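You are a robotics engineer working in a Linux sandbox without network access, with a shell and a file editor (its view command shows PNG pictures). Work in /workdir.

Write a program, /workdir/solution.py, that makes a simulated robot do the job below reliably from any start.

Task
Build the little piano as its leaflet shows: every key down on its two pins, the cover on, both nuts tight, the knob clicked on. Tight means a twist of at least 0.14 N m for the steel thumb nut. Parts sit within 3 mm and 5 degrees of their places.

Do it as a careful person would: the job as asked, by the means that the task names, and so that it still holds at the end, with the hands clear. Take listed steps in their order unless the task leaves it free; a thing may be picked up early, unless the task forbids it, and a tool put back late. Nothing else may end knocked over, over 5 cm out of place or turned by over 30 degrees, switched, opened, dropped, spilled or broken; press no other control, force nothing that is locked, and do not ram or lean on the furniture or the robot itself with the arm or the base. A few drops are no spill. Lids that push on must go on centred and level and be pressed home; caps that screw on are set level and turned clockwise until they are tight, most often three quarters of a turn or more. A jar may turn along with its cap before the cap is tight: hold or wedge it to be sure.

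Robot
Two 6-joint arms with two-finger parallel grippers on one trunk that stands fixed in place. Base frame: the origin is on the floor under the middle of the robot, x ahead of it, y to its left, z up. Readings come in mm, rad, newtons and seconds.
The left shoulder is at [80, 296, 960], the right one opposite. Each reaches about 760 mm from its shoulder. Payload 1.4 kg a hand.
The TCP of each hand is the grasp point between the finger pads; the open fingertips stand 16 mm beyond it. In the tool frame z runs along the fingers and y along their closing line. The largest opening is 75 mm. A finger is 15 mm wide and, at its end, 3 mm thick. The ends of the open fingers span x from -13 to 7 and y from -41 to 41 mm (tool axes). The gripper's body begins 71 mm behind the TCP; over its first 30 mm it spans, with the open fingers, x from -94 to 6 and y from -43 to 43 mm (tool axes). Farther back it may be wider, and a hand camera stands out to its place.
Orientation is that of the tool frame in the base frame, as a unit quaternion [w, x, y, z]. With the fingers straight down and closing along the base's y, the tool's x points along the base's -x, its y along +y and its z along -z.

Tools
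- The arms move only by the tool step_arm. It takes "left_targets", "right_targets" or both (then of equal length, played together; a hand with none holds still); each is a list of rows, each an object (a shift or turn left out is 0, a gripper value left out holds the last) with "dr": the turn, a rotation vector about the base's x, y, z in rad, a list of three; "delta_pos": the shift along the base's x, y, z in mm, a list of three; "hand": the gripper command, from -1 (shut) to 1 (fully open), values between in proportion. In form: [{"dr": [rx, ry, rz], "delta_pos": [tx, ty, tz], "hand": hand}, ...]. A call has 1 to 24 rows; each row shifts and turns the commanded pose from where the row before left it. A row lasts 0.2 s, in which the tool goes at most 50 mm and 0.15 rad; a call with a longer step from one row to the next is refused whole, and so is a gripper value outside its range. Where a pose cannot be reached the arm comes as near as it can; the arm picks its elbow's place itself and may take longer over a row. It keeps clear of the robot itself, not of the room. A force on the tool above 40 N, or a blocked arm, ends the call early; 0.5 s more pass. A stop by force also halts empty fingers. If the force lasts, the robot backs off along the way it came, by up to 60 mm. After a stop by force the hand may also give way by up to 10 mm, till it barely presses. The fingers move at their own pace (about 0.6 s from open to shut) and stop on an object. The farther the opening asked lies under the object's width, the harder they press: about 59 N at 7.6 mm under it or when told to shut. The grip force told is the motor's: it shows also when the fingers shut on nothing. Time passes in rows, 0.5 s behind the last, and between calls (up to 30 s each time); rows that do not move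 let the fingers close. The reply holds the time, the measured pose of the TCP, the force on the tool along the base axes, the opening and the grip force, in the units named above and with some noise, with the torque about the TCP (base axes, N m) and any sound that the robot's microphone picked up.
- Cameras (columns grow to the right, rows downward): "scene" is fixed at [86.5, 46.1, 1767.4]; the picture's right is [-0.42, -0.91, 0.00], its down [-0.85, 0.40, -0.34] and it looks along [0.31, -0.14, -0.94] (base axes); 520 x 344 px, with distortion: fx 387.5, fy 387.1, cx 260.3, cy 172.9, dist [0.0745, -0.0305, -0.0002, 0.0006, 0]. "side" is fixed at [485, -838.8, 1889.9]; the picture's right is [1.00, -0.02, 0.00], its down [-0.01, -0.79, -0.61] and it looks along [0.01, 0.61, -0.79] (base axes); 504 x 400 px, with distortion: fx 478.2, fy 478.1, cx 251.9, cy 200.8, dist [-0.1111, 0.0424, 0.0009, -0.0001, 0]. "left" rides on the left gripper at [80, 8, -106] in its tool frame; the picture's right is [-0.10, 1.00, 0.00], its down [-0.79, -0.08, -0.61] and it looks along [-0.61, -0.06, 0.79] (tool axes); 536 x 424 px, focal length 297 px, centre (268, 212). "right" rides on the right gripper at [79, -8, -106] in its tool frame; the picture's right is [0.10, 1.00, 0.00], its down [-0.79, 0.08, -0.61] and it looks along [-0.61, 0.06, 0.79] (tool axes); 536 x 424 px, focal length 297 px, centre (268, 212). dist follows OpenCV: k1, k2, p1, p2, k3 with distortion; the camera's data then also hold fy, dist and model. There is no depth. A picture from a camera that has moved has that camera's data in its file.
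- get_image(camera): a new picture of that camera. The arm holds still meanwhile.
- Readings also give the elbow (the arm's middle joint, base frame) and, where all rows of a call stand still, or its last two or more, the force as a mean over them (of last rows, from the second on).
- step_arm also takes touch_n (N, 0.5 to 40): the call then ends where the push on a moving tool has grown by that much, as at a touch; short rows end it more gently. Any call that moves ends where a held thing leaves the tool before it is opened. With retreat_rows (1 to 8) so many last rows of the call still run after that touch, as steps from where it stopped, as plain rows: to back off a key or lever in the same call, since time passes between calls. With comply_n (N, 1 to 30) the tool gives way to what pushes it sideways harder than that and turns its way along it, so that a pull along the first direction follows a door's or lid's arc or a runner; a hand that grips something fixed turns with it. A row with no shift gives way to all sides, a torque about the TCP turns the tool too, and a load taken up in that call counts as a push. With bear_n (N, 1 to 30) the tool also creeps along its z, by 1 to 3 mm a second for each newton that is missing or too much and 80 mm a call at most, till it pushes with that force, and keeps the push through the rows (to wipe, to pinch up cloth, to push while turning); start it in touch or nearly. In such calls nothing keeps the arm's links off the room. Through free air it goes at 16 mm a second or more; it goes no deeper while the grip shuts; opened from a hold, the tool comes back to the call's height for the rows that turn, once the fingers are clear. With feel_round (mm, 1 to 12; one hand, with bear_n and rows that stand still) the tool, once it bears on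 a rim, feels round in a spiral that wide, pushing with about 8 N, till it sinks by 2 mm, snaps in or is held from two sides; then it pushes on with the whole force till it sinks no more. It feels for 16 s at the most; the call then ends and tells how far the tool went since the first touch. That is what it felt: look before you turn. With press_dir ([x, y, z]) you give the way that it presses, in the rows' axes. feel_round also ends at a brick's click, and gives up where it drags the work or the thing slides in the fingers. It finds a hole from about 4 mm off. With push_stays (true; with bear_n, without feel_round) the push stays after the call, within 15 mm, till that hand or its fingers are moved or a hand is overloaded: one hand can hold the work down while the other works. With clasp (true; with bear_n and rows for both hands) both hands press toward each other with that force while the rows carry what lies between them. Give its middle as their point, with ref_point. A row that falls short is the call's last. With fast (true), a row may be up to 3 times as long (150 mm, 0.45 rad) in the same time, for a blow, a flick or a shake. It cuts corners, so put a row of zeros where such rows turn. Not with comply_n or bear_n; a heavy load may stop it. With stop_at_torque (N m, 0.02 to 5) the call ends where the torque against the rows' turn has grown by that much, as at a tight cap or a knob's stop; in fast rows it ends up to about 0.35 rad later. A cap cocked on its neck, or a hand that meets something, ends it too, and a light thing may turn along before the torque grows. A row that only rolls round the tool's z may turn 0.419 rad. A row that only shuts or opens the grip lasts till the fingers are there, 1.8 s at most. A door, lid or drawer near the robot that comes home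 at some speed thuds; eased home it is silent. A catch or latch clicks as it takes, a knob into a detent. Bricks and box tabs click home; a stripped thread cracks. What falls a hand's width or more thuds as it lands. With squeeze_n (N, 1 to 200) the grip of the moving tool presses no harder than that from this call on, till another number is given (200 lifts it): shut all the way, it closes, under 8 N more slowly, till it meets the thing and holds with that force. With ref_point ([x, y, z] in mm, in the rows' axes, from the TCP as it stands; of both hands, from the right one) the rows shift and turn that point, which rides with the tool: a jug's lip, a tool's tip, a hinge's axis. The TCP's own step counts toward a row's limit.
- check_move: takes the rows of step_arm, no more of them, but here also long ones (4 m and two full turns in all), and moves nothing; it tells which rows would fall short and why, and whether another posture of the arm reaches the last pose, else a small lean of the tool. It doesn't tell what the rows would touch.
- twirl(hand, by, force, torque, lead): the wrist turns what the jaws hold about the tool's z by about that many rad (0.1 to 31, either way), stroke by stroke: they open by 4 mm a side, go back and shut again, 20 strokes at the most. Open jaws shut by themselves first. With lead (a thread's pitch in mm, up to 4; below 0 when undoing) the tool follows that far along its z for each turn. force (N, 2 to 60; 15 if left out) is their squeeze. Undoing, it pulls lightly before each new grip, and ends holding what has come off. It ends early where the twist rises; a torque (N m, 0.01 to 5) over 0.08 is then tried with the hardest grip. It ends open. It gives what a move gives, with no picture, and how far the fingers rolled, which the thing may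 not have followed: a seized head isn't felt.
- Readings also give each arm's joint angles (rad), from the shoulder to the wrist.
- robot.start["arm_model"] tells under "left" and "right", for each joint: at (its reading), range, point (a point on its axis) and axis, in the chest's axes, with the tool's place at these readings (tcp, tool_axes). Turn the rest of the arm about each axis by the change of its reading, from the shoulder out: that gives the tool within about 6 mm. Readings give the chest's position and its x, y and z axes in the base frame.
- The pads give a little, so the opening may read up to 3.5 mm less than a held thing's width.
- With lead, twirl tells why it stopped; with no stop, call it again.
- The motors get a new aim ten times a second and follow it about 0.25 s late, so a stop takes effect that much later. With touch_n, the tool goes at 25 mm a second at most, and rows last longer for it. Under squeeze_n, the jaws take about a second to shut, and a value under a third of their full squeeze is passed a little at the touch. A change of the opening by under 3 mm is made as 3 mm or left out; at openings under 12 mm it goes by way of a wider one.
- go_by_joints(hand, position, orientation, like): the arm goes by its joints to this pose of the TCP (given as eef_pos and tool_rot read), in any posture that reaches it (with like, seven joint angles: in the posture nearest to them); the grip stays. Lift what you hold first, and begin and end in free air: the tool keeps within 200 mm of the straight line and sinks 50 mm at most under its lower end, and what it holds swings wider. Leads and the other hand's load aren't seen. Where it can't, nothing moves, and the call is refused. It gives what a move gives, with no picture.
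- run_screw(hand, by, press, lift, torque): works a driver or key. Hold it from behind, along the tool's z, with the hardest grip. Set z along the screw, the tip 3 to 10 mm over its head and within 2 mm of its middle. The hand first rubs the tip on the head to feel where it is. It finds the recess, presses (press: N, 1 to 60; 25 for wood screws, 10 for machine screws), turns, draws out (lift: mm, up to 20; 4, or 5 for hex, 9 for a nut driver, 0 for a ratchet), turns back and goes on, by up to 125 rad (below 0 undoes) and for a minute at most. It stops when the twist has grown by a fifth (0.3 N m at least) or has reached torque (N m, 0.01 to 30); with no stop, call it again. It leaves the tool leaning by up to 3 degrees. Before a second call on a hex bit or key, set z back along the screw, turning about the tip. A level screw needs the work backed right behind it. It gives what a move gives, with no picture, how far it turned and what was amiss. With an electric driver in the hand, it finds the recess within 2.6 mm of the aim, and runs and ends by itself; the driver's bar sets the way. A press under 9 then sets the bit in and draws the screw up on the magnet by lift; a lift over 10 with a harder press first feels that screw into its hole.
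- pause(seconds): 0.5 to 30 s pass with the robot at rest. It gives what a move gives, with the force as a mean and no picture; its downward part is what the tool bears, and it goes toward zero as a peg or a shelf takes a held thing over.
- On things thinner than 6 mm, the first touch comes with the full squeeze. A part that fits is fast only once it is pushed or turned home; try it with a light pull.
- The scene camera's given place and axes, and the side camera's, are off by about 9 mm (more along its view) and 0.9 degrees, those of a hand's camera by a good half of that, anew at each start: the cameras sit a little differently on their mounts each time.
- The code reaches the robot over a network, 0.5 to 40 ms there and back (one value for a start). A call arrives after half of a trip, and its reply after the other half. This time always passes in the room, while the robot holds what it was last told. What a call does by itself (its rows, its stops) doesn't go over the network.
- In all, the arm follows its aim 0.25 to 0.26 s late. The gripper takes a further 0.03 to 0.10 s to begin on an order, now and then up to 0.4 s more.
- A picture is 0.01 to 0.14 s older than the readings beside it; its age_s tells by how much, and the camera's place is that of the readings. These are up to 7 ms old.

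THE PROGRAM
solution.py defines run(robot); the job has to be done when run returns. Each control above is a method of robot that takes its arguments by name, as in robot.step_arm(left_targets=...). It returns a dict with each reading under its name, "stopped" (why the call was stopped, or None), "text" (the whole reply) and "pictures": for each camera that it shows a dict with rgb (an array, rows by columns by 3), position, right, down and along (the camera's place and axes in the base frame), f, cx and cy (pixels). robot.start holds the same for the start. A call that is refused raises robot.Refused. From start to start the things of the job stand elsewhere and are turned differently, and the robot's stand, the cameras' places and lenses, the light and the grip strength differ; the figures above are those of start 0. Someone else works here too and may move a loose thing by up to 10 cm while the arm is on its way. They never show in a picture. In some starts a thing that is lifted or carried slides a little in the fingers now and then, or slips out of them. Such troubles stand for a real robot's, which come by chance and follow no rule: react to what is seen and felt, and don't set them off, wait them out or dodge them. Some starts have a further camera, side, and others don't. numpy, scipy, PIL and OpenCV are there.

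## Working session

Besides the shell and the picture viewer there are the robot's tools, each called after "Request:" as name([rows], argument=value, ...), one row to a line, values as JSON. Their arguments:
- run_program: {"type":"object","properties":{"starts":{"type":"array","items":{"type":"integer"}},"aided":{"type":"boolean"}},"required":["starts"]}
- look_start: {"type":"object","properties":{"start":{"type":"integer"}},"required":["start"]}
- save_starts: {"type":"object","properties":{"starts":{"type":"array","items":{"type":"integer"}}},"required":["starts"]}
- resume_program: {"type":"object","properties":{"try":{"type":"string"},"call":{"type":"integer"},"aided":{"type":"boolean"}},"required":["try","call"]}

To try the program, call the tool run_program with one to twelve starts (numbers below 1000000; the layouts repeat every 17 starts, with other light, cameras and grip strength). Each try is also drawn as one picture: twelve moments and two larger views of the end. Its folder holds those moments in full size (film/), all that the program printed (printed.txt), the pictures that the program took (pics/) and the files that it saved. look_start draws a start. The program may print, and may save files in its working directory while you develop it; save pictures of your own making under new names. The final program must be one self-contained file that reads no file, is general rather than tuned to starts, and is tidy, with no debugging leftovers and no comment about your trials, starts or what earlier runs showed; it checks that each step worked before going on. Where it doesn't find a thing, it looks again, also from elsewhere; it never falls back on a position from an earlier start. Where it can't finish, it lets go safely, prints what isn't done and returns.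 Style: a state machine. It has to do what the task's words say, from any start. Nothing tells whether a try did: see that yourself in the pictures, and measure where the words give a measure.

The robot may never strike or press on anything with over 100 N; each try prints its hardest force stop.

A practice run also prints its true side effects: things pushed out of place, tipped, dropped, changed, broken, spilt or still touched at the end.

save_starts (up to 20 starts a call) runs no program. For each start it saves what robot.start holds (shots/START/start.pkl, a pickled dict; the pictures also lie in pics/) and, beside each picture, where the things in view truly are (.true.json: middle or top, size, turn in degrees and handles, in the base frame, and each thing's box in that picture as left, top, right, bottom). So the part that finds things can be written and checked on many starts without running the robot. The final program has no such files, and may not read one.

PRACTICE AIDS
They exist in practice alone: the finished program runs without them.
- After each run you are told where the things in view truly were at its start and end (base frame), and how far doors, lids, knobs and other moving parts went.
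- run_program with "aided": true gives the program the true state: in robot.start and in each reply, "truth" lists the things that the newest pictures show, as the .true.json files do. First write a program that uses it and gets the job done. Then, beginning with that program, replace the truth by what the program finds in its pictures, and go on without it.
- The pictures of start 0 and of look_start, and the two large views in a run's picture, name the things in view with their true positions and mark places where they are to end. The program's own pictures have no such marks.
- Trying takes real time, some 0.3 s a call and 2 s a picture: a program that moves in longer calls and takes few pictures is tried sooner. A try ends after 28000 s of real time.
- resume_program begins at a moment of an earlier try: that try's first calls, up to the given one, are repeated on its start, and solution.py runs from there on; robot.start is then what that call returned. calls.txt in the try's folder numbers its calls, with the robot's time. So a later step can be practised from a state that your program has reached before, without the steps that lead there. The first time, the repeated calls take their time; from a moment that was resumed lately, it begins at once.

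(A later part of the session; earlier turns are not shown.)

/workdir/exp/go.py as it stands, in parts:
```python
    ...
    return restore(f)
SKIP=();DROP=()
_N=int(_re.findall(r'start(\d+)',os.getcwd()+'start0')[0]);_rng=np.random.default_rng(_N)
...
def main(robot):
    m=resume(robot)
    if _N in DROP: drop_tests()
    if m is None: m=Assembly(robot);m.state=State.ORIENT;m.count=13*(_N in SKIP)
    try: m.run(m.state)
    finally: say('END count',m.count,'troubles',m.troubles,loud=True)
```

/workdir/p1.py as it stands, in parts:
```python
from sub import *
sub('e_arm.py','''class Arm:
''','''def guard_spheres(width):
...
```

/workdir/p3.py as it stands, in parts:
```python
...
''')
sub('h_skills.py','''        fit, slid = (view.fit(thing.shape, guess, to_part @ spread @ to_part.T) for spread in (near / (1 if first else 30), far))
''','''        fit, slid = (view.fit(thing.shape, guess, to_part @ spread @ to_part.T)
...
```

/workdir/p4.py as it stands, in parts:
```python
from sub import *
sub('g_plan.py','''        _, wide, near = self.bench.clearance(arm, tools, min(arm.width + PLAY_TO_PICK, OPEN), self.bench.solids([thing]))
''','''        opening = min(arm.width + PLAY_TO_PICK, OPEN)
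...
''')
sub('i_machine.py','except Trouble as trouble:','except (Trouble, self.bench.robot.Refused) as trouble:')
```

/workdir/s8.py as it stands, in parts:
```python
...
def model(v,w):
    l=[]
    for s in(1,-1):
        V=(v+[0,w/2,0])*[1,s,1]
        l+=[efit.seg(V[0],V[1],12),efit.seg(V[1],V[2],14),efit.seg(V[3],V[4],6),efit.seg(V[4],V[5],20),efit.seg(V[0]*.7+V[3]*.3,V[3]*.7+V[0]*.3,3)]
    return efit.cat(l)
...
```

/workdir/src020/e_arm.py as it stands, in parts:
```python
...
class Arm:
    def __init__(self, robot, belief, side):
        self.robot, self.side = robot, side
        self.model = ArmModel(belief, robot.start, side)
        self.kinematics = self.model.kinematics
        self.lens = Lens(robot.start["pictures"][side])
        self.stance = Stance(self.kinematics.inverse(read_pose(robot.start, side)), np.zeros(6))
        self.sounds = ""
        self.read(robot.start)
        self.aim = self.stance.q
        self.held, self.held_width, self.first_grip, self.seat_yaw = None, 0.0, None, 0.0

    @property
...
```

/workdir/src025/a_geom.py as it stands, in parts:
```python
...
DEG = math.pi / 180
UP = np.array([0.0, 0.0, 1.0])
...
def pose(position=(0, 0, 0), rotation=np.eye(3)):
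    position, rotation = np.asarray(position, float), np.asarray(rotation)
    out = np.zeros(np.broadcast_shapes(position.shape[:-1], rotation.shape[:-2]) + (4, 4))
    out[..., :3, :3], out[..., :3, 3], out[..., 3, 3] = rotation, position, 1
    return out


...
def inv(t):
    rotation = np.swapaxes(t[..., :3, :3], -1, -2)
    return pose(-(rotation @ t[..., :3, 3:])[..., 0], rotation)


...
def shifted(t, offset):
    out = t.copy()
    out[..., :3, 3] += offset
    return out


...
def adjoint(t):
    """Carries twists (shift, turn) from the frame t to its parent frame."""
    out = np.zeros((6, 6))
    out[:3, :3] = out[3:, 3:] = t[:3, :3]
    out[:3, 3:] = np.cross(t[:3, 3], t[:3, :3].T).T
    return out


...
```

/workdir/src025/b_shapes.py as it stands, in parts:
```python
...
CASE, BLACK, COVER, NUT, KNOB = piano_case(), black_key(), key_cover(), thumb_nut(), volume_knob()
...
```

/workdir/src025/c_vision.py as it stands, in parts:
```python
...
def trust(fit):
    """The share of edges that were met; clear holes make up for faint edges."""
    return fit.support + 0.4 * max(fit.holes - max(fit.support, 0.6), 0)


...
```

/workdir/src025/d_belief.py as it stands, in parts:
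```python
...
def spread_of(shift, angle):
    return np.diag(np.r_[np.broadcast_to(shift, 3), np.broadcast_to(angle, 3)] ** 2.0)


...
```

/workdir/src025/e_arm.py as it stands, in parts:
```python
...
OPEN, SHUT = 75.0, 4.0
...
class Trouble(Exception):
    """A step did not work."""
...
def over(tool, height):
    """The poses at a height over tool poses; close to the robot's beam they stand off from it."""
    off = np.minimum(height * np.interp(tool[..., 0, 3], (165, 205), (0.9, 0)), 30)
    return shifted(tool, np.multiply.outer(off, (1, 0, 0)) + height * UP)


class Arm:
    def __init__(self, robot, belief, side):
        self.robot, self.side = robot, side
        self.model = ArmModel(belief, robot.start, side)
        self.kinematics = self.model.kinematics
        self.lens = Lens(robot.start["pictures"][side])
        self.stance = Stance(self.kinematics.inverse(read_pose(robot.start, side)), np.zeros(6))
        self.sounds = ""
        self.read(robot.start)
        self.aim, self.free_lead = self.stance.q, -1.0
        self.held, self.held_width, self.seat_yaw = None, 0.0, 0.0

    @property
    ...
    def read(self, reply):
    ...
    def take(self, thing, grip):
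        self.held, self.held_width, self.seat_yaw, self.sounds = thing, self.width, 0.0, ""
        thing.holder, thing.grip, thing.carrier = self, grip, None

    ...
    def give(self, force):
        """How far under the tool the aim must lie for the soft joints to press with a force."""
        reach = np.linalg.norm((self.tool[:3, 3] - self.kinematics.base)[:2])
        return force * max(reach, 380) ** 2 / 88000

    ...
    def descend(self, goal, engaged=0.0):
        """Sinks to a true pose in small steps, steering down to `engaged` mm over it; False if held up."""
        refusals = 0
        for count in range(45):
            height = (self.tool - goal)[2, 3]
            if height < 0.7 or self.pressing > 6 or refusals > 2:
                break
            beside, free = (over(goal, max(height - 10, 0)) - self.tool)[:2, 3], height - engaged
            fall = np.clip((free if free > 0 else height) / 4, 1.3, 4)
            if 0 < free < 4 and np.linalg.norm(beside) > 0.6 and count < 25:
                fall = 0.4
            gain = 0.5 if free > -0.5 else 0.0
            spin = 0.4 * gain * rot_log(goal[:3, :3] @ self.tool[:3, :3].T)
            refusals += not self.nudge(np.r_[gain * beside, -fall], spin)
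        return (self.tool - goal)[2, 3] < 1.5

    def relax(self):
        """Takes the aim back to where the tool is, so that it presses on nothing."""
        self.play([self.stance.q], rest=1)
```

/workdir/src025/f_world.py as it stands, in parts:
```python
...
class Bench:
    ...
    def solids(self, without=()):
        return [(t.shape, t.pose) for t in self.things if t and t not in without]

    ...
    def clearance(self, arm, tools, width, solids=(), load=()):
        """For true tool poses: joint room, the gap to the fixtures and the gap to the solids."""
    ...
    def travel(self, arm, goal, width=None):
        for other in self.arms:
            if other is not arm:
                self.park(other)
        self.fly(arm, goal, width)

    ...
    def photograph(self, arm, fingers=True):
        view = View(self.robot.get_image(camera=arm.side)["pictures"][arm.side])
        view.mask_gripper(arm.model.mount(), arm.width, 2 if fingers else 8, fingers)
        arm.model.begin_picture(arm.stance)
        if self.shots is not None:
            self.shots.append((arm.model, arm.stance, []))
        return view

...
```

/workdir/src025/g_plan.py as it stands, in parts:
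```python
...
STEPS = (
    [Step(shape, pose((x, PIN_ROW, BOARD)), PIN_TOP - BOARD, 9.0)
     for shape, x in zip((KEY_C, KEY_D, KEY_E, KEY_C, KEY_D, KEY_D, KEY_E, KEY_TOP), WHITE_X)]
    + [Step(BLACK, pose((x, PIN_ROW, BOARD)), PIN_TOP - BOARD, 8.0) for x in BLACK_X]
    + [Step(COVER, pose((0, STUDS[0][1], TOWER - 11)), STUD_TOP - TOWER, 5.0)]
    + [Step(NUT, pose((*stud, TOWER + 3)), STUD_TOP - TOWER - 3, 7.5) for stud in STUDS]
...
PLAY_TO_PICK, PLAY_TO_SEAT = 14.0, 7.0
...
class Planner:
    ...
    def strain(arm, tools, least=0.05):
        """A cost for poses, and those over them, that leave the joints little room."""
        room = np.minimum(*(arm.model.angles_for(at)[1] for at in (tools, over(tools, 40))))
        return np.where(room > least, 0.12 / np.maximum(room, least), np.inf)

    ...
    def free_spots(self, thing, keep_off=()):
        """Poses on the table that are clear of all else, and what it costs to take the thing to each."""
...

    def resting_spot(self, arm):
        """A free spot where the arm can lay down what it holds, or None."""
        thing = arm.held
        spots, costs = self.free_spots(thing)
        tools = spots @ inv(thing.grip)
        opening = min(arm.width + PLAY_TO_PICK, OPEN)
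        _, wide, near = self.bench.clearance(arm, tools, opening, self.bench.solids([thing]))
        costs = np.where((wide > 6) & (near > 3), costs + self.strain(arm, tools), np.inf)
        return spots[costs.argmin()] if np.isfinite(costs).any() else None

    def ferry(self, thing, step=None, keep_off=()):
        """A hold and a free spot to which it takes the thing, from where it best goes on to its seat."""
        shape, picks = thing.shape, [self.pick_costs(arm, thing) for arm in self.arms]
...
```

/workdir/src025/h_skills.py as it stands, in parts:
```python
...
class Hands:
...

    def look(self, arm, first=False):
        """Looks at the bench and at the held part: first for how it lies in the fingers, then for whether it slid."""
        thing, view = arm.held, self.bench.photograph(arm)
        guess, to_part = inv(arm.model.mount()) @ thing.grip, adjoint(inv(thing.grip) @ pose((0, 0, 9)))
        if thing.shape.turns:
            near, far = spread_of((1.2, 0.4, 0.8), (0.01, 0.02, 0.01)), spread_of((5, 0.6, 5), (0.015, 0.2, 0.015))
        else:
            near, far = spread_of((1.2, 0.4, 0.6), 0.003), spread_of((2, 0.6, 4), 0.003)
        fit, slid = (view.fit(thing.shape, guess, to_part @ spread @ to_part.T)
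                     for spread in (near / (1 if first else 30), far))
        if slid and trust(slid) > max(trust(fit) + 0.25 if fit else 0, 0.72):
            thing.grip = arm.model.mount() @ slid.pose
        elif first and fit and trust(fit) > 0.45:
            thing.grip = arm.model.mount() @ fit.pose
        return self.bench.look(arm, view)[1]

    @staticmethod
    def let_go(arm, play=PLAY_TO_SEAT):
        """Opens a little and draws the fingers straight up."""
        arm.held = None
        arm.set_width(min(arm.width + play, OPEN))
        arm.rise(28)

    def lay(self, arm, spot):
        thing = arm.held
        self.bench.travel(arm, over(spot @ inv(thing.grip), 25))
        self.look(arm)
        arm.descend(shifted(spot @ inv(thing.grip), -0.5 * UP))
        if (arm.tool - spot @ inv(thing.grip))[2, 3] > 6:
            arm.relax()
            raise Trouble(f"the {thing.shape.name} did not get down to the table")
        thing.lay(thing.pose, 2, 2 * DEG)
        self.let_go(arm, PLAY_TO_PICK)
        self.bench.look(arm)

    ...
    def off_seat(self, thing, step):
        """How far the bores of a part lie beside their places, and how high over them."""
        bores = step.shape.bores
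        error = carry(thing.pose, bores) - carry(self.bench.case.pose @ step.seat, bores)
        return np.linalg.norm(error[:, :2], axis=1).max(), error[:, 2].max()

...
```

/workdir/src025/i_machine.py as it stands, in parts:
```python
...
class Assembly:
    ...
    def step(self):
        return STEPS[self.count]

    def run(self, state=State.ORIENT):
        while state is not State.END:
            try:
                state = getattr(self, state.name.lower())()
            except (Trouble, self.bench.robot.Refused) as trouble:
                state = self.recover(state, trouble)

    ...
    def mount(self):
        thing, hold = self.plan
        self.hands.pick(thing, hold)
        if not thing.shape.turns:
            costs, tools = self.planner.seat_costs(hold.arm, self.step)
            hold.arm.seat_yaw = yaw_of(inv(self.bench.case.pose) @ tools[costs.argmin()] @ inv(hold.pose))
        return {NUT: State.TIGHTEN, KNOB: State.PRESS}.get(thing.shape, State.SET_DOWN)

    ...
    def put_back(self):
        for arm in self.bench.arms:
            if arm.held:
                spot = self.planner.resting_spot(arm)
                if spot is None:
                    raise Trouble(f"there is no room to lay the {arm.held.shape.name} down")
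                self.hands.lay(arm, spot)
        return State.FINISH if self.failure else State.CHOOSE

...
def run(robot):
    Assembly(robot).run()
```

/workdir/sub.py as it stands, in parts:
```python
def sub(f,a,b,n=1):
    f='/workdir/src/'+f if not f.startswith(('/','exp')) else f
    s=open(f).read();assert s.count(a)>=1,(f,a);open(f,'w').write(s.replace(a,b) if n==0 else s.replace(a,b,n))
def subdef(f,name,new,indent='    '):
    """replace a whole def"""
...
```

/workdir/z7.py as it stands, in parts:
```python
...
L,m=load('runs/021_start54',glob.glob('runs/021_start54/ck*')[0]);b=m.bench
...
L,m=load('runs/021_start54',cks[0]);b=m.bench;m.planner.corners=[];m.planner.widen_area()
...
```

```bash
cd /workdir && cat src/b_shapes.py
```

```text
# --------------------------------------------------------------------------
# The kit. Every frame has its origin on the thing's underside; x runs from
# the low to the high notes, y from the keys' fronts to their tails.
# --------------------------------------------------------------------------
TABLE = 740.0
BOARD = 13.8
CHEEK = 25.4
PITCH = 21.0
KEY_PLAY = 1.8 * DEG
PIN_ROW = 100.0
PIN_TOP = 31.8
TOWER = 37.9
STUD_TOP = 53.0
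STUDS = ((-96.0, 103.0), (96.0, 103.0))
SHAFT = (-104.0, 25.0)
SHAFT_TOP = 34.5
WHITE_X = [(i - 3.5) * PITCH for i in range(8)]
BLACK_X = [(i - 3) * PITCH for i in (0, 1, 3, 4, 5)]
NOWHERE = np.zeros(3)

# How a face stands out from what lies beyond its edge.
BRIGHT, DARK, ANY, RED = range(4)


class Shape:
    """A rigid thing as the boxes that it fills and as samples of its edges.

    An edge runs with its face on the left. It shows while that face is turned to
    the eye and the face behind it, if one is given, is turned away.
    """

    def __init__(self, name, boxes, tints=(), turns=True):
        self.name, self.tints, self.turns = name, tints, turns
        self.boxes = np.array(boxes, float).reshape(-1, 2, 3)
        self.samples, self.holes, self.bores = np.zeros((0, 15)), [], []

    def add(self, points, tangents, contrast, facing, backing=NOWHERE, radius=0.0):
        columns = [np.broadcast_to(c, (len(points), 3)) for c in (points, tangents, facing, backing)]
        group = self.samples[-1, 14] + 1 if len(self.samples) else 0
        extra = np.tile([radius, contrast, group], (len(points), 1))
        self.samples = np.vstack([self.samples, np.hstack(columns + [extra])])

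    def edge(self, a, b, contrast, facing=NOWHERE, backing=NOWHERE, radius=0.0):
        a, b = np.array(a, float), np.array(b, float)
        length = np.linalg.norm(b - a)
        trim = min(1.5, 0.3 * length)
        steps = np.linspace(trim, length - trim, max(2, round(1.5 * math.sqrt(length))))
        self.add(a + steps[:, None] * unit(b - a), unit(b - a), contrast, facing, backing, radius)

    def face(self, outline, z, contrast):
        for a, b in zip(outline, np.roll(outline, -1, 0)):
            self.edge((*a, z), (*b, z), contrast, UP)

    def walls(self, outline, z0, z1, contrast, radius=0.0, rim=False):
        """The foot of each wall, its upright outlines and, with rim, its top outline."""
        corners = np.c_[outline, np.zeros(len(outline))]
        ends = np.roll(corners, -1, 0)
        normals = unit(np.cross(ends - corners, UP))
        for i, (a, b, normal) in enumerate(zip(corners, ends, normals)):
            self.edge(a + z0 * UP, b + z0 * UP, contrast, normal, radius=radius)
            after = normals[(i + 1) % len(normals)]
            if np.cross(normal, after)[2] > 0:
                self.edge(b + z0 * UP, b + z1 * UP, contrast, normal, after, radius)
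                self.edge(b + z1 * UP, b + z0 * UP, contrast, after, normal, radius)
            if rim:
                self.edge(a + z1 * UP, b + z1 * UP, contrast, UP, normal, radius)

    def ring(self, centre, radius, contrast, count=10, part="top"):
        """A circle: a whole top, only its far half, or the near half of a foot.

        With a radius under zero the face lies outside it.
        """
        out = turn(2, (np.arange(count) + 0.5) * 2 * math.pi / count)[:, :, 0]
        self.add(centre + abs(radius) * out, np.sign(radius) * np.cross(UP, out), contrast,
                 out if part == "foot" else UP, out if part == "far" else NOWHERE)

    def hole(self, centre, radius, count=8, contrast=DARK):
        self.ring(centre, radius, contrast, count)
        self.holes.append(self.samples[-1, 14])
        self.bores.append((*centre[:2], 0))

    def post(self, centre, radius, z0, z1, contrast):
        self.edge((*centre, z0), (*centre, z1), contrast, radius=radius)
        self.edge((*centre, z1), (*centre, z0), contrast, radius=radius)

    def outline(self, margin=0.0):
        (x0, y0, _), (x1, y1, _) = self.boxes[:, 0].min(0), self.boxes[:, 1].max(0)
        return np.c_[rectangle(x0 - margin, x1 + margin, y0 - margin, y1 + margin), np.zeros(4)]

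    def rim(self, step=8.0):
        """Points all round its outline, a little over its underside."""
        corners = self.outline() + 3 * UP
        return np.vstack([np.linspace(a, b, math.ceil(np.linalg.norm(b - a) / step), endpoint=False)
                          for a, b in zip(corners, np.roll(corners, -1, 0))])

    @property
    def height(self):
        return self.boxes[:, 1, 2].max()

    @property
    def middle(self):
        return self.outline().mean(0)

    @property
    def core(self):
        return self.middle + self.height / 2 * UP

    def lies(self):
        """Some of the ways in which it may rest on other things."""
        out = []
        for height, slope in itertools.product((0, 14, 26, 37), (0, 9, -9, 18, -18) if self.turns else (0,)):
            sloped = pose(NOWHERE, turn(int(self is COVER), slope * DEG))
            out.append(shifted(sloped, (height - carry(sloped, self.outline())[:, 2].min()) * UP))
        return [lie for lie in out[1:] if carry(lie, self.middle)[2] < 42]


def rectangle(x0, x1, y0, y1):
    return np.array([(x0, y0), (x1, y0), (x1, y1), (x0, y1)], float)


def white_key(name, left, right):
    """A key whose tail spans left..right; the origin lies between its two holes."""
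    outline = [(-10, -100), (10, -100)]
    outline += [(10, -63.5), (right, -63.5)] if right < 10 else []
    outline += [(right, 20), (left, 20)]
    outline += [(left, -63.5), (-10, -63.5)] if left > -10 else []
    shape = Shape(name, [(-10, -100, 0, 10, -63.5, 12), (left, -100, 0, right, 20, 12)],
                  [("light", (0, y, 12)) for y in (-40, -90, -65, -22, 0)])
    shape.face(outline, 12, BRIGHT)
    shape.walls(outline, 0, 12, BRIGHT)
    for y in (-12, 12):
        shape.hole((0, y, 12), 1.6)
    return shape


def black_key():
    shape = Shape("black key", [(-5.1, -63, 0, 5.1, 20, 12), (-4.5, -59, 0, 4.5, -23.7, 20.6)],
                  [("shade", (0, y, 8)) for y in (-21.5, -55, -38, -4, 13)])
    shape.walls(rectangle(-5.1, 5.1, -62.8, 20), 0, 12, DARK)
    for a, b in itertools.pairwise([(5.3, -23), (5.3, 20.1), (-5.3, 20.1), (-5.3, -23)]):
        shape.edge((*a, 12), (*b, 12), ANY, UP)
    shape.face(rectangle(-4.3, 4.3, -58.4, -24.1), 20.6, ANY)
    for y in (-12, 12):
        shape.hole((0, y, 12.1), 1.55, 12)
    return shape


def key_cover():
    shape = Shape("cover", [(-107, -25, 11, 107, 25, 14), (-84, -20, 0, 84, 10, 11)],
                  [("yellow", (x, -16, 14)) for x in (0, -60, 60, -30, 30)])
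    shape.face(rectangle(-75, 75, -18.7, -13.3), 14.2, BRIGHT)
    shape.face(rectangle(-107, 107, -25, 25), 13.85, ANY)
    for x, _ in STUDS:
        shape.hole((x, 0, 13.9), 3.3, 12)
    return shape


def thumb_nut():
    shape = Shape("nut", [(-10.5, -10.5, 0, 10.5, 10.5, 15)],
                  [("spot", (0, 0, 15))] + [("steel", (x, y, 15)) for x, y in rectangle(-5, 5, -5, 5)], False)
    shape.hole((0, 0, 15), 2.95, 16)
    shape.ring((0, 0, 14.5), 10.25, ANY, 24, "far")
    shape.ring((0, 0, 14.2), 10.35, ANY, 24, "foot")
    shape.post((0, 0), 10.3, 4.5, 14, ANY)
    return shape


def volume_knob():
    shape = Shape("knob", [(-11, -11, 0, 11, 11, 17)], [("cream", (0, 0, 17))], False)
    shape.ring((0, 0, 17), 10.65, BRIGHT, 24)
    shape.ring((0, 0, 0), 11, BRIGHT, 20, "foot")
    shape.post((0, 0), 11, 0, 10, BRIGHT)
    shape.bores.append(NOWHERE)
    return shape


def piano_case():
    shape = Shape("case", [(-122, -6, 0, 108, 128, BOARD), (-122, 122.7, 0, 108, 128, TOWER),
                           (-122, -6, 0, -85.2, 128, CHEEK), (85.2, -6, 0, 108, 128, CHEEK),
                           (-122, 78, 0, -85.2, 128, TOWER), (85.2, 78, 0, 108, 128, TOWER)],
                  [("red", (-104, 50, CHEEK)), ("green", (-7, 61, BOARD)), ("red", (97, 40, CHEEK)),
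                   ("red", (-104, 5, CHEEK)), ("red", (97, 5, CHEEK)), ("red", (0, 125, TOWER))])
    left, right, front, back, inner, low, high = -120.95, 106.95, -4.9, 126.8, 86.2, CHEEK - 1, TOWER - 1
    shape.walls(rectangle(left, right, front, back), 4.2, low, RED, 1.0)
    for a, b, z in (((left, 77), (left, front), low), ((left, front), (-inner, front), low),
                    ((-inner, front), (-inner, 77), low), ((-inner, 79), (-inner, 122), high),
                    ((inner, 122), (inner, 79), high), ((inner, 77), (inner, front), low),
                    ((inner, front), (right, front), low), ((right, front), (right, 77), low),
                    ((right, 79), (right, back), high), ((right, back), (left, back), high),
                    ((left, back), (left, 79), high), ((-85, 123.7), (85, 123.7), high),
                    ((-85, front), (85, front), BOARD - 1)):
        a, b = np.array((*a, z), float), np.array((*b, z), float)
        shape.edge(a, b, RED, UP, unit(np.cross(b - a, UP)), 1.0)
    shape.face(rectangle(-84.1, 84.1, -1, 120.8)[::-1], BOARD, RED)
    for x in WHITE_X:
        shape.ring((x, 25.6, BOARD), 4.34, RED, 8)
    for x in BLACK_X:
        shape.ring((x, 47.9, BOARD), 3.6, RED, 8)
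    shape.ring((*SHAFT, SHAFT_TOP), -2.9, RED, 14, "far")
    shape.edge((left, 78.3, TOWER - 0.3), (-inner, 78.3, TOWER - 0.3), ANY, UP)
    shape.edge((inner, 78.3, TOWER - 0.3), (right, 78.3, TOWER - 0.3), ANY, UP)
    return shape


def leaflet():
    """The sheet, with its drawings, leans back from its foot over a flight of boxes."""
    lean = pose((0, 0, 2), turn(0, 60 * DEG))
    shape = Shape("leaflet", [(-212, 0.58 * z, z - 13, 212, 170, z) for z in range(13, 261, 13)],
                  [("pale", carry(lean, (x, y, 0))) for x, y in ((75, 150), (-60, 165), (-185, 40))])
    drawing = np.array([(-178.5, 206), (-105, 186.5), (-88.5, 226), (-163.5, 241.5)])
    outlines = [drawing + shift for shift in ((0, 0), (134, 0), (268, 0), (0, -87), (134, -87), (268, -87))]
    outlines += [[(-57, 38.5), (38, 12), (57.5, 64), (-36, 87.5)], rectangle(76, 193.5, 11, 79)]
    for outline, contrast in [(rectangle(-210, 210, 0, 297), BRIGHT)] + [(o, DARK) for o in outlines]:
        corners = carry(lean, np.c_[outline, np.zeros(4)])
        for a, b in zip(corners, np.roll(corners, -1, 0)):
            shape.edge(a, b, contrast, lean[:3, 2])
    return shape


LEAFLET = leaflet()
CASE, BLACK, COVER, NUT, KNOB = piano_case(), black_key(), key_cover(), thumb_nut(), volume_knob()
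KEY_C = white_key("white key C/F", -10, 4.5)
KEY_D = white_key("white key D/G/A", -4.5, 4.5)
KEY_E = white_key("white key E/B", -4.5, 10)
KEY_TOP = white_key("top white key", -10, 10)
WHITES = (KEY_C, KEY_D, KEY_E, KEY_TOP)
KEYS = WHITES + (BLACK,)

# A finger's outline in the tool frame, y counted from its pad: the back edge from the
# body to the tip, then the outer ridge back to the body.
FINGER = np.array([(-70, 3.2, -58), (-45, 1.8, -30.4), (-7.15, -0.37, 11.7), (5.8, 0, 13.35),
                   (5.8, 2.7, 13.35), (5.6, 7.58, -13.3), (5.9, 24.35, -54.5), (6, 25, -70)])


def finger_outlines(width):
    return [(FINGER + (0, width / 2, 0)) * (1, side, 1) for side in (1, -1)]


def fingertips_at(point, rotations, normal=NOWHERE):
    """Tool poses that set the lowest bit of the shut fingertips on a point, or just off it along a normal."""
    tips = np.vstack([outline[2:5] for outline in finger_outlines(0)]) @ np.swapaxes(rotations, -1, -2)
    lowest = tips[..., 2:].min(-2, keepdims=True)
    weights = np.exp(lowest - tips[..., 2:])
    middle = (weights * tips).sum(-2) / weights.sum(-2)
    middle[..., 2:] = lowest[..., 0, :]
    bulge = np.where(tips[..., 2] < lowest[..., 0] + 4, (middle[..., None, :] - tips) @ normal, 0).max(-1)
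    return pose(point - middle + (bulge[..., None] + 4) * normal, rotations)


def overhang(rotations, normal):
    """How steeply (0 to 2.5) the shut fingers lean over an upright face that their tips are set against."""
    ridges = np.vstack([outline[[1, 5]] - outline[[2, 4]] for outline in finger_outlines(0)])
    ridges = ridges @ np.swapaxes(rotations, -1, -2)
    return np.clip((-(ridges @ normal) / np.maximum(ridges[..., 2], 1e-3)).max(-1), 0, 2.5)


def finger_shape(width):
    shape = Shape("fingers", [])
    for outline in finger_outlines(width):
        for a, b in zip(outline[1:6], outline[2:7]):
            shape.edge(a, b, ANY)
    return shape
```

```bash
cd /workdir && cat src/c_vision.py
```

```text
# --------------------------------------------------------------------------
# Seeing: shapes are laid over a picture and moved till their edges fit it
# --------------------------------------------------------------------------
Fit = namedtuple("Fit", "pose root target support holes seen")
DIRECTIONS = 16


def camera_pose(picture):
    axes = np.array([picture[key] for key in ("right", "down", "along")], float).T
    return pose(picture["position"], Rotation.from_matrix(axes).as_matrix())


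def behind_boxes(points, eye, boxes, margin):
    """Which points the boxes, grown by the margin, hide from the eye."""
    if not len(boxes):
        return np.zeros(len(points), bool)
    ray = (eye - points)[:, None]
    ray = np.where(np.abs(ray) < 1e-9, 1e-9, ray)
    a = (boxes[:, 0] - margin - points[:, None]) / ray
    b = (boxes[:, 1] + margin - points[:, None]) / ray
    enter, leave = np.minimum(a, b).max(2), np.maximum(a, b).min(2)
    return ((leave > np.maximum(enter, 0)) & (enter < 1)).any(1)


class Lens:
    """A pinhole camera and the pixels that its gripper leaves free."""

    def __init__(self, picture):
        self.focal = picture["f"]
        self.centre = np.array([picture["cx"], picture["cy"]]) - 0.5
        self.free = np.zeros(picture["rgb"].shape[:2], np.uint8)
        self.free[4:-4, 4:-4] = 1

    def project(self, points):
        return points[..., :2] / np.maximum(points[..., 2:], 1.0) * self.focal + self.centre

    def pixels(self, uv):
        height, width = self.free.shape
        uv = (uv + 0.5).astype(int)
        return np.clip(uv[..., 1], 0, height - 1), np.clip(uv[..., 0], 0, width - 1)

    def shows(self, points):
        return self.free[self.pixels(self.project(points))] > 0

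    def mask_gripper(self, mount, width, margin=2, fingers=True):
        outlines = [np.array([(7, y, z) for y, z in ((-90, -59), (90, -59), (90, -120), (-90, -120))])]
        outlines += finger_outlines(width) if fingers else []
        mask = np.zeros_like(self.free)
        for outline in outlines:
            uv = self.project(carry(inv(mount), outline))
            cv2.fillPoly(mask, [np.round(uv).astype(np.int32)], 1)
        disc = cv2.getStructuringElement(cv2.MORPH_ELLIPSE, (2 * margin + 1,) * 2)
        self.free = self.free & (1 - cv2.dilate(mask, disc))


class View(Lens):
    """A picture, freed of distortion, with its edge maps and tints."""

    def __init__(self, picture):
        super().__init__(picture)
        rgb = picture["rgb"]
        if picture.get("dist") is not None:
            matrix = np.diag([self.focal, self.focal, 1.0])
            matrix[:2, 2] = self.centre
            given = matrix.copy()
            given[1, 1] = picture.get("fy", self.focal)
            source = cv2.initUndistortRectifyMap(given, np.array(picture["dist"], float), None, matrix,
                                                 rgb.shape[1::-1], cv2.CV_32FC1)
            rgb = cv2.remap(rgb, *source, cv2.INTER_CUBIC)
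            self.free = self.free & cv2.remap(self.free, *source, cv2.INTER_NEAREST)
        self.rgb = rgb.astype(np.float32)
        planes = [self.rgb.mean(2), self.rgb[..., 0] - self.rgb[..., 1]]
        self.planes = [cv2.GaussianBlur(plane, (0, 0), 0.6) for plane in planes]
        self.faint = [2.5 + 0.02 * cv2.blur(planes[0], (5, 5)), np.full_like(planes[1], 5.0)]
        self.maps, self.tints = {}, None

    def edge_maps(self, reach):
        """For each contrast and direction, how strong an edge lies within reach of a pixel."""
        if reach not in self.maps:
            if reach:
                size = (2 * reach + 1,) * 2
                self.maps[reach] = np.array([cv2.blur(cv2.dilate(m, np.ones(size, np.uint8)), size)
                                             for m in self.edge_maps(0)])
            else:
                light, red = map(self.directed_edges, self.planes, self.faint)
                self.maps[0] = np.concatenate([light, np.maximum(light[:8], light[8:]), red])
        return self.maps[reach]

    @staticmethod
    def directed_edges(plane, faint):
        plane = cv2.GaussianBlur(plane, (0, 0), 0.6)
        size, angle = cv2.cartToPolar(*(cv2.Sobel(plane, -1, *d, scale=1 / 8) for d in ((1, 0), (0, 1))))
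        strength = (255 * size ** 2 / (size ** 2 + faint ** 2)).astype(np.uint8)
        angle = (angle * (256 / (2 * math.pi))).astype(np.int32).astype(np.uint8)
        return np.array([strength * (angle - np.uint8((16 * k - 13) % 256) < 26)
                         for k in range(DIRECTIONS)])

    def edge_strength(self, reach, uv, normal, contrast):
        k = np.round(np.arctan2(normal[..., 1], normal[..., 0]) * DIRECTIONS / (2 * math.pi)).astype(int)
        layer = np.choose(contrast, [k % 16, (k + 8) % 16, 16 + k % 8, 24 + k % 16])
        return self.edge_maps(reach)[(layer, *self.pixels(uv))] / 255

    def nearest_edges(self, uv, normal, contrast, reach):
        """Along each normal: the distance to the best edge within reach, and its strength."""
        steps = np.arange(-reach - 1, reach + 1.01, 0.25)
        grid = (uv[:, None, None] + steps[:, None, None] * normal[:, None, None]
                + np.array([-1, 0, 1])[:, None] * (normal[:, ::-1] * (1, -1))[:, None, None])
        grid = grid.reshape(len(uv), -1, 2).astype(np.float32)
        light, red = (cv2.remap(plane, grid, None, cv2.INTER_CUBIC).reshape(len(uv), -1, 3).mean(2)
                      for plane in self.planes)
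        profile = np.where(contrast[:, None] == RED, red, light)
        slope = (profile[:, 6:] - profile[:, :-6]) / 1.5
        slope = np.choose(contrast[:, None], [slope, -slope, np.abs(slope), slope])
        a, b, c, steps = slope[:, :-2], slope[:, 1:-1], slope[:, 2:], steps[4:-4]
        peaks = np.where((b >= a) & (b > c), np.maximum(b, 0), 0)
        best = np.arange(len(uv)), (peaks / (1 + (steps / (0.6 * reach)) ** 2)).argmax(1)
        between = 0.5 * (a - c)[best] / np.minimum((a - 2 * b + c)[best], -1e-6)
        faint = np.where(contrast == RED, *(f[self.pixels(uv)] for f in self.faint[::-1]))
        strength = peaks[best] ** 2 / (peaks[best] ** 2 + faint ** 2)
        return steps[best[1]] + 0.25 * np.clip(between, -1, 1), strength

    def tint(self, name):
        if self.tints is None:
            r, g, b = cv2.split(cv2.GaussianBlur(self.rgb, (0, 0), 0.8) + 5)
            light = (r + g + b) / 3
            small = np.where(self.free, light, np.median(light[self.free > 0]))[::4, ::4]
            around = cv2.medianBlur(np.clip(small, 1, 255).astype(np.uint8), 31)
            around = cv2.resize(around, light.shape[::-1])
            self.tints = {"light": (light > 1.15 * around) & (np.abs(r - b) < 0.25 * light),
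                          "shade": light < 0.92 * around,
                          "spot": light < 0.8 * cv2.medianBlur(np.clip(light, 0, 255).astype(np.uint8), 15),
                          "steel": light > 0.62 * around, "wood": r > 1.22 * b,
                          "cream": (light > 1.1 * around) & (r > 1.04 * b) & (r < 1.6 * b),
                          "yellow": (np.minimum(r, g) > 1.3 * b) & (light > around),
                          "pale": cv2.blur(light, (7, 7)) > 0.85 * np.median(small),
                          "red": r > 1.35 * g, "green": g > 1.15 * r}
        return self.tints[name]

    def trace(self, samples, poses):
        """Where the samples lie for one or many poses in the camera frame."""
        rotation = np.swapaxes(poses[..., :3, :3], -1, -2)
        points = samples[:, :3] @ rotation + poses[..., None, :3, 3]
        tangents, facing, backing = (samples[:, k:k + 3] @ rotation for k in (3, 6, 9))
        to_eye = -unit(points)
        shown = ((facing * to_eye).sum(-1) >= 0.1 * samples[:, 6:9].any(1)) & ((backing * to_eye).sum(-1) <= 0)
        outward = np.cross(tangents, to_eye)
        shown &= (outward ** 2).sum(-1) > 0.04
        points = points + samples[:, 12:13] * unit(outward)
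        return points, -unit(outward[..., :2]), shown

    def visible(self, shape, at, others):
        """The samples that show at this pose, and their share of those that might."""
        points, _, shown = self.trace(shape.samples, at)
        if shape.turns:
            shown &= ~behind_boxes(carry(inv(at), points), inv(at)[:3, 3], shape.boxes, -0.7)
        possible = shown.sum()
        shown &= self.shows(points)
        for other, place in others:
            shown[shown] = ~behind_boxes(carry(inv(place), points[shown]), inv(place)[:3, 3], other.boxes, 0.7)
        return shape.samples[shown], shown.sum() / max(possible, 1)

    def without(self, solids):
        """The same picture without the edges that the solids account for."""
        mask, rest = np.ones_like(self.free), copy.copy(self)
        for i, (shape, at) in enumerate(solids):
            points, normal, _ = self.trace(self.visible(shape, at, solids[:i] + solids[i + 1:])[0], at)
            along = 4.5 * self.focal / points[:, 2:] * normal[:, ::-1] * (1, -1)
            ends = self.project(points)[:, None] + np.stack([along, -along], 1)
            cv2.polylines(mask, np.round(ends).astype(np.int32), False, 0, 4)
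        rest.maps = {0: self.edge_maps(0) * mask}
        return rest

    def linearise(self, samples, at):
        """Pixels, their normals and how the pixels move with a twist of the shape."""
        points, normal, _ = self.trace(samples, at)
        lens = np.zeros((len(points), 2, 3))
        lens[:, 0, 0] = lens[:, 1, 1] = 1
        lens[:, :, 2] = -points[:, :2] / points[:, 2:]
        shift = (self.focal / points[:, 2, None, None] * lens) @ at[:3, :3]
        motion = np.concatenate([shift, np.cross(samples[:, None, :3], shift)], 2)
        return self.project(points), normal, motion, self.focal / points[:, 2]

    def search(self, shape, guess, spread, others):
        """The pose within the spread (a twist covariance) whose edges meet most in the picture."""
        rng, root = np.random.default_rng(0), np.linalg.cholesky(spread + 1e-12 * np.eye(6))
        cloud, best, jitter = None, np.zeros(6), None
        for reach in (12, 6, 3, 1):
            samples, _ = self.visible(shape, guess @ twist_pose(root @ best), others)
            if len(samples) < 8:
                break
            samples = samples[::1 + len(samples) // 160]
            uv, normal, motion, _ = self.linearise(samples, guess @ twist_pose(root @ best))
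            motion = motion @ root
            stiffness = np.einsum("nik,nil->kl", motion, motion) / len(uv)
            if cloud is None and reach > 1 and np.trace(stiffness) < 2 * reach ** 2:
                continue
            for _ in range(2):
                noise = rng.standard_normal((1000, 6))
                cloud = noise if cloud is None else np.repeat(cloud, 25, 0) + noise @ jitter.T
                moved = uv + np.einsum("nik,mk->mni", motion, cloud - best, optimize=True)
                score = self.edge_strength(reach, moved, normal, samples[:, 13].astype(int)).mean(1)
                cloud = cloud[np.argsort(0.004 * (cloud ** 2).sum(1) - score)[:40]]
                jitter = np.linalg.cholesky(np.linalg.inv(4 * np.eye(6) + 3 * stiffness / reach ** 2))
            best = cloud[0]
        return guess @ twist_pose(root @ best)

    def fit(self, shape, guess, spread, others=()):
        """Fits a shape near its guessed pose; None if too little of it shows.

        The picture holds the twist d away from the fitted pose to root @ d = target.
        """
        at, prior = self.search(shape, guess, spread, others), np.linalg.inv(spread + 1e-12 * np.eye(6))
        for step, reach in enumerate((3.5, 2.5, 2.0, 2.0)):
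            if step % 2 == 0:
                samples, seen = self.visible(shape, at, others)
            if len(samples) < 8:
                return None
            uv, normal, motion, scale = self.linearise(samples, at)
            gap, strength = self.nearest_edges(uv, normal, samples[:, 13].astype(int), reach)
            rows = np.einsum("ni,nik->nk", normal, motion)
            offset, twist = pose_twist(inv(guess) @ at), np.zeros(6)
            for _ in range(4):
                miss = gap - rows @ twist
                weight = strength / (1 + (miss / (0.25 * reach)) ** 2) / (0.4 ** 2 + (0.2 * scale) ** 2)
                information = rows.T @ (weight[:, None] * rows)
                twist = np.linalg.solve(information + prior, rows.T @ (weight * gap) - prior @ offset)
            at = at @ twist_pose(twist)
        miss = gap - rows @ twist
        basis, root = np.linalg.qr(np.sqrt(weight)[:, None] * rows)
        support = strength / (1 + (miss / (0.7 + 0.25 * scale)) ** 4)
        holes = support[np.isin(samples[:, 14], shape.holes)]
        return Fit(at, root, basis.T @ (np.sqrt(weight) * miss), support.mean(),
                   holes.mean() if len(holes) > 4 else 0.5, seen)

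    def propose(self, shape, camera, spots, reach=3, allowed=None, lie=np.eye(4)):
        """Scores the shape in one lie on the table with its first tinted point at each spot, any way round."""
        tints = [(name, carry(lie, point)) for name, point in shape.tints]
        (tint, anchor), to_camera = tints[0], inv(camera)
        points = carry(to_camera, np.c_[spots, np.full(len(spots), TABLE + anchor[2])])
        spots = spots[self.shows(points) & self.tint(tint)[self.pixels(self.project(points))]]
        turns = turn(2, np.arange(0, 360, 4 if shape.turns else 360) * DEG)
        rotation = np.tile(turns, (len(spots), 1, 1))
        places = np.repeat(np.c_[spots, np.full(len(spots), TABLE + anchor[2])], len(turns), 0)
        places = places - rotation @ anchor
        faults = np.zeros(len(places), int)
        for tint, point in tints[1:]:
            points = carry(to_camera, places + rotation @ point)
            faults += ~self.tint(tint)[self.pixels(self.project(points))] & self.shows(points)
            keep = faults <= 2 * (shape is CASE)
            rotation, places, faults = rotation[keep], places[keep], faults[keep]
        poses = pose(places, rotation) @ lie
        poses = poses[allowed(poses)] if allowed else poses
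        for count, samples in ((1500, shape.samples[::1 + len(shape.samples) // 40]), (300, shape.samples)):
            scores = [np.zeros(0)]
            for first in range(0, len(poses), 2000):
                points, normal, shown = self.trace(samples, to_camera @ poses[first:first + 2000])
                seen = shown & self.shows(points)
                strength = self.edge_strength(reach, self.project(points), normal, samples[:, 13].astype(int))
                scores.append((strength * seen).sum(1) / (0.7 * seen.sum(1) + 0.3 * shown.sum(1) + 1))
            scores = np.concatenate(scores)
            order = np.argsort(-scores)[:count]
            poses, scores = poses[order], scores[order]
        return poses, scores

    def locate(self, shape, camera, spots, load=(), facing=None):
        """The pose of one large thing that bears a load of parts, or that faces a point; or None."""
        def faces(poses):
            local = inv(poses) @ np.r_[facing, 1]
            return (np.abs(local[:, 0]) < 300) & (local[:, 1] < -40) & (inv(poses)[:, 1, 3] < -300)

        poses, _ = self.propose(shape, camera, spots, 2, None if facing is None else faces)
        spread = spread_of((8, 8, 5), (0.01, 0.01, 0.06))
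        fits = [self.fit(shape, at, spread, [(part, at @ seat) for part, seat in load])
                for at in inv(camera) @ poses[:48:4]]
        fit = max((f for f in fits if f), key=lambda f: f.support * min(f.seen + 0.3, 1), default=None)
        if fit and fit.support > 0.45:
            at = camera @ fit.pose
            return flat_pose(*at[:2, 3], TABLE, yaw_of(at))
        return None

    def candidates(self, shapes, camera, spread, others, tries, fallen_at=None):
        """Fits of the shapes lying flat on the table, or askew near where they fell; the best first.

        spread is the camera's twist covariance in the base frame.
        """
        flat = fallen_at is None
        centre, reach = (camera[:2, 3], 450) if flat else (fallen_at[:2], 150)
        spots = table_spots(centre, reach, 3.0 if shapes[0].turns else 1.5)
        proposals = [(score, shape, at) for shape in shapes for lie in ([np.eye(4)] if flat else shape.lies())
                     for at, score in zip(*self.propose(shape, camera, spots, lie=lie))]
        tried, found = [], []
        for score, shape, at in sorted(proposals, key=lambda p: -p[0]):
            if score < 0.35 or len(tried) >= tries:
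                break
            middle = carry(at, shape.middle)
            if any(shape is s and np.linalg.norm(middle - m) < 14 and (at[:3, :3] * r).sum() > 2.8
                   for s, m, r in tried):
                continue
            if any(covers(s, camera @ place, carry(at, shape.core), 2 * flat) for s, place in others):
                continue
            tried.append((shape, middle, at[:3, :3]))
            to_part = adjoint(inv(at))
            doubt = to_part @ spread @ to_part.T + flat_spread(shape, 3, 3 * DEG)
            if not flat:
                doubt += tumbled_spread(shape, inv(camera) @ at)
            fit = self.fit(shape, inv(camera) @ at, doubt, others)
            if fit:
                found.append((shape, fit))
        return sorted(found, key=lambda f: -merit(f[1]))


def trust(fit):
    """The share of edges that were met; clear holes make up for faint edges."""
    return fit.support + 0.4 * max(fit.holes - max(fit.support, 0.6), 0)


def merit(fit):
    return fit.support + 0.15 * fit.holes + 0.1 * fit.seen


def table_spots(centre, reach, step):
    line = np.arange(-reach, reach, step)
    return np.stack(np.meshgrid(line, line), -1).reshape(-1, 2) + centre


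def covers(shape, at, point, margin):
    local = carry(inv(at), point)
    low, high = shape.boxes[:, 0] - margin, shape.boxes[:, 1] + margin
    return ((local > low) & (local < high)).all(1).any()


def flat_spread(shape, shift, angle):
    """The twist covariance of a thing that slides and turns about its middle on the table."""
    about = adjoint(pose(shape.middle))
    return about @ spread_of((shift, shift, 0.2), (0.002, 0.002, angle * shape.turns + 1e-4)) @ about.T


def tumbled_spread(shape, at):
    """The twist covariance of a thing, at a pose before the camera, whose tilt and distance are vague."""
    about, sight = adjoint(pose(shape.core)), np.r_[8 * unit(inv(at)[:3, 3] - shape.core), NOWHERE]
    return about @ spread_of(1, 0.13) @ about.T + np.outer(sight, sight)
```

```bash
cd /workdir && sed -n '/^class Thing/,$p' src/d_belief.py; cat sub.py
```

```text
class Thing:
    """A part of the kit. It lies on the table, flat or askew, is held by an arm or sits on the case."""

    def __init__(self, belief, shape, at, sigma=(30, 30, 0.3)):
        self.belief, self.shape = belief, shape
        self.holder = self.grip = self.carrier = self.seat = self.fallen = None
        self.index = belief.allot(sigma, (*at[:2, 3], yaw_of(at)))
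        self.sightings = self.misses = 0
        self.failed_holds = []

    @property
    def pose(self):
        if self.holder:
            return self.holder.tool @ self.grip
        if self.askew:
            return self.fallen @ twist_pose(self.belief.mean[self.index])
        x, y, yaw = self.belief.mean[self.index]
        if self.carrier:
            return self.carrier.pose @ self.seat @ flat_pose(x, y, 0, yaw)
        return flat_pose(x, y, TABLE, yaw)

    @property
    def lean(self):
        """The angle by which a seated part stands askew."""
        return self.belief.mean[self.index[2]]

    @property
    def middle(self):
        return carry(self.pose, self.shape.middle)

    @property
    def loose(self):
        return not (self.holder or self.carrier)

    @property
    def askew(self):
        return self.fallen is not None

    def motion(self):
        """Its twist in the base frame for a change of each unknown."""
        out = self.carrier.motion() if self.carrier else np.zeros((6, len(self.belief.mean)))
        screws = adjoint(self.pose if self.carrier or self.askew else pose(self.pose[:3, 3]))
        out[:, self.index] = screws if self.askew else screws[:, [0, 1, 5]]
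        return out

    def doubt(self, shift, angle):
        """Allows for the thing having been moved by about so much."""
        sigma = np.repeat((shift, angle), 3) if self.askew else (shift, shift, angle)
        self.belief.cov[self.index, self.index] += np.square(sigma)

    def topple(self, at):
        """Takes it to lie near a pose that is not flat on the table."""
        self.fallen, self.index = at, self.belief.allot([12] * 3 + [0.25] * 3)

    def lay(self, at, shift, angle):
        self.holder = self.carrier = self.fallen = None
        self.index = self.index[:3]
        self.belief.fade(self.index, 0.0)
        self.belief.mean[self.index] = *at[:2, 3], yaw_of(at)
        self.belief.cov[self.index, self.index] = np.square([shift, shift, angle])

    def sit(self, case, seat):
        """Takes it to be on its seat, somewhere within the play of its bores."""
        self.lay(np.eye(4), 0.25, (0.2 if self.shape is COVER else 1.4) * DEG)
        self.carrier, self.seat = case, seat


def sighting_rows(model, stance, thing):
    """Where the camera should see the thing, and how that twists with each unknown."""
    at = thing.pose
    rows = adjoint(inv(at)) @ (thing.motion() - model.camera_motion(stance))
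    return inv(model.tool(stance) @ model.mount()) @ at, rows


def sighting_equation(model, stance, thing, fit):
    """A fit of a thing (of the fingers, for None) as a reading for the filter."""
    if thing is None:
        expected, rows = inv(model.mount()), np.zeros((6, len(model.belief.mean)))
        rows[:, model.mounting] = -adjoint(model.mount())
        wobble = spread_of(0.3, 0.25 * DEG)
    else:
        expected, rows = sighting_rows(model, stance, thing)
        wobble = spread_of(0.04, 0.03 * DEG) if thing.shape is CASE else spread_of(0.3, 0.35 * DEG)
    noise = np.linalg.cholesky(np.eye(6) + fit.root @ wobble @ fit.root.T)
    gap = fit.target - fit.root @ pose_twist(inv(fit.pose) @ expected)
    return np.linalg.solve(noise, fit.root @ rows), np.linalg.solve(noise, gap)


def spread_of(shift, angle):
    return np.diag(np.r_[np.broadcast_to(shift, 3), np.broadcast_to(angle, 3)] ** 2.0)


def replay(belief, shots):
    """Runs the filter over the shots again, linearised about its present mean."""
    about, equations = belief.mean.copy(), []
    for model, stance, sightings in shots:
        about[model.slop] = 0
    belief.mean = about.copy()
    for model, stance, sightings in shots:
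        equations.append([sighting_equation(model, stance, *s) for s in sightings])
    belief.mean, belief.cov = belief.first_mean.copy(), np.diag(belief.first_sigma ** 2)
    for (model, stance, _), shot in zip(shots, equations):
        model.begin_picture(stance)
        for rows, gap in shot:
            belief.absorb(rows, gap - rows @ (belief.mean - about))
def sub(f,a,b,n=1):
    f='/workdir/src/'+f if not f.startswith(('/','exp')) else f
    s=open(f).read();assert s.count(a)>=1,(f,a);open(f,'w').write(s.replace(a,b) if n==0 else s.replace(a,b,n))
def subdef(f,name,new,indent='    '):
    """replace a whole def"""
    import re
    f='/workdir/src/'+f;L=open(f).read().split('\n');i=[k for k,l in enumerate(L) if l.startswith(f'{indent}def {name}(')];assert len(i)==1,(name,i);i=i[0];j=i+1
    while j<len(L) and (not L[j].strip() or L[j].startswith(indent+' ')): j+=1
    while not L[j-1].strip(): j-=1
    if L[i-1].strip().startswith('@'): i-=1
    if new and not new.lstrip('\n').startswith(indent): new='\n'.join(indent+l if l else l for l in new.split('\n'))
    L[i:j]=new.strip('\n').split('\n') if new else []
    s='\n'.join(L)
    if not new: s=s.replace('\n\n\n'+indent+'def','\n\n'+indent+'def') if indent else s.replace('\n\n\n\n\n','\n\n\n')
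    open(f,'w').write(s)
```

```bash
cd /workdir && cat > ed7.py <<'EOF'
from sub import *
sub('e_arm.py','''            height = (self.tool - goal)[2, 3]
            if height < 0.7 or self.pressing > 6 or refusals > 2:
''','''            height = (self.tool - goal)[2, 3]
            bearable = max(6, self.give(3.5) * (height > engaged + 1.5))
            if height < 0.7 or self.pressing > bearable or refusals > 2:
''')
subdef('h_skills.py','lay','''def lay(self, arm, spot, drop=6.0):
    """Lowers the held part to a spot till it touches, and lets go unless that is more than `drop` too high."""
    thing = arm.held
    self.bench.travel(arm, over(spot @ inv(thing.grip), 25))
    self.look(arm)
    arm.descend(shifted(spot @ inv(thing.grip), -0.5 * UP))
    height = (arm.tool - spot @ inv(thing.grip))[2, 3]
    if height > drop:
        arm.relax()
        raise Trouble(f"the {thing.shape.name} did not get down to the table")
    thing.lay(thing.pose, max(2, height / 2), 2 * DEG)
    self.let_go(arm, PLAY_TO_PICK)
    self.bench.look(arm)''')
sub('i_machine.py','self.hands.lay(arm, spot)\n','self.hands.lay(arm, spot, min(6 + 4 * self.troubles, 22))\n')
sub('h_skills.py','''                self.look(arm)
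                beside, height = self.off_seat(arm.held, step)
''','''                if step.shape is COVER or self.off_seat(arm.held, step)[1] > guided:
                    self.look(arm)
                else:
                    self.bench.look(arm)
                beside, height = self.off_seat(arm.held, step)
''')
subdef('h_skills.py','look','''def look(self, arm, first=False):
    """Looks at the bench and at the held part: first for how it lies in the fingers, then for whether it slid."""
    thing, view = arm.held, self.bench.photograph(arm)
    if thing.shape.turns:
        near, far = spread_of((1.2, 0.4, 0.8), (0.01, 0.02, 0.01)), spread_of((5, 0.6, 5), (0.015, 0.2, 0.015))
    else:
        near, far = spread_of((1.2, 0.4, 0.6), 0.003), spread_of((2, 0.6, 4), 0.003)

    def fitted(grip, spread):
        to_part = adjoint(inv(grip) @ pose((0, 0, 9)))
        fit = view.fit(thing.shape, inv(arm.model.mount()) @ grip, to_part @ spread @ to_part.T)
        return (trust(fit), arm.model.mount() @ fit.pose) if fit else (0, grip)

    (stayed, close), (slid, apart) = fitted(thing.grip, near / (1 if first else 30)), fitted(thing.grip, far)
    if first:
        arm.first_grip = thing.grip = close if stayed > 0.45 else thing.grip
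    elif thing.grip is not arm.first_grip and (unmoved := fitted(arm.first_grip, near / 30)[0]) > stayed:
        thing.grip, stayed = arm.first_grip, unmoved
    if slid > max(stayed + 0.25, 0.72):
        thing.grip = apart
    return self.bench.look(arm, view)[1]''')
sub('e_arm.py','''        self.held, self.held_width, self.seat_yaw = None, 0.0, 0.0
''','''        self.held, self.held_width, self.first_grip, self.seat_yaw = None, 0.0, None, 0.0
''')
sub('e_arm.py','''        self.held, self.held_width, self.seat_yaw, self.sounds = thing, self.width, 0.0, ""
''','''        self.held, self.held_width, self.first_grip, self.seat_yaw, self.sounds = thing, self.width, grip, 0.0, ""
''')
subdef('g_plan.py','resting_spot','''def resting_spot(self, arm):
    """A free spot where the arm can lay down what it holds, or else let go of it just over the table; or None."""
    thing, opening = arm.held, min(arm.width + PLAY_TO_PICK, OPEN)
    level, costs = self.free_spots(thing)
    for height in (0, 2, 5, 10, 16):
        spots = shifted(level, height * UP)
        tools = spots @ inv(thing.grip)
        _, wide, near = self.bench.clearance(arm, tools, opening, self.bench.solids([thing]))
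        total = np.where((wide > 6) & (near > 3), costs + self.strain(arm, tools), np.inf)
        if np.isfinite(total).any():
            return spots[total.argmin()]
    return None''')
EOF
python ed7.py && python - <<'EOF'
s=open('/workdir/exp/go.py').read()
s=s.replace("SKIP=();DROP=()","SKIP=(93,94)+tuple(range(1000,1100));DROP=()")
s=s.replace("    try: m.run(m.state)","    if _N in SKIP and _N not in DROP: del STEPS[14:]\n    try: m.run(m.state)")
open('/workdir/exp/go.py','w').write(s)
EOF
./build.sh exp/go.py && timeout 500 python z7.py 2>&1 | tail -3
```

```text
FIN Stopped because no nut was found. Not done: nut, knob
END 15 1442
ok
```

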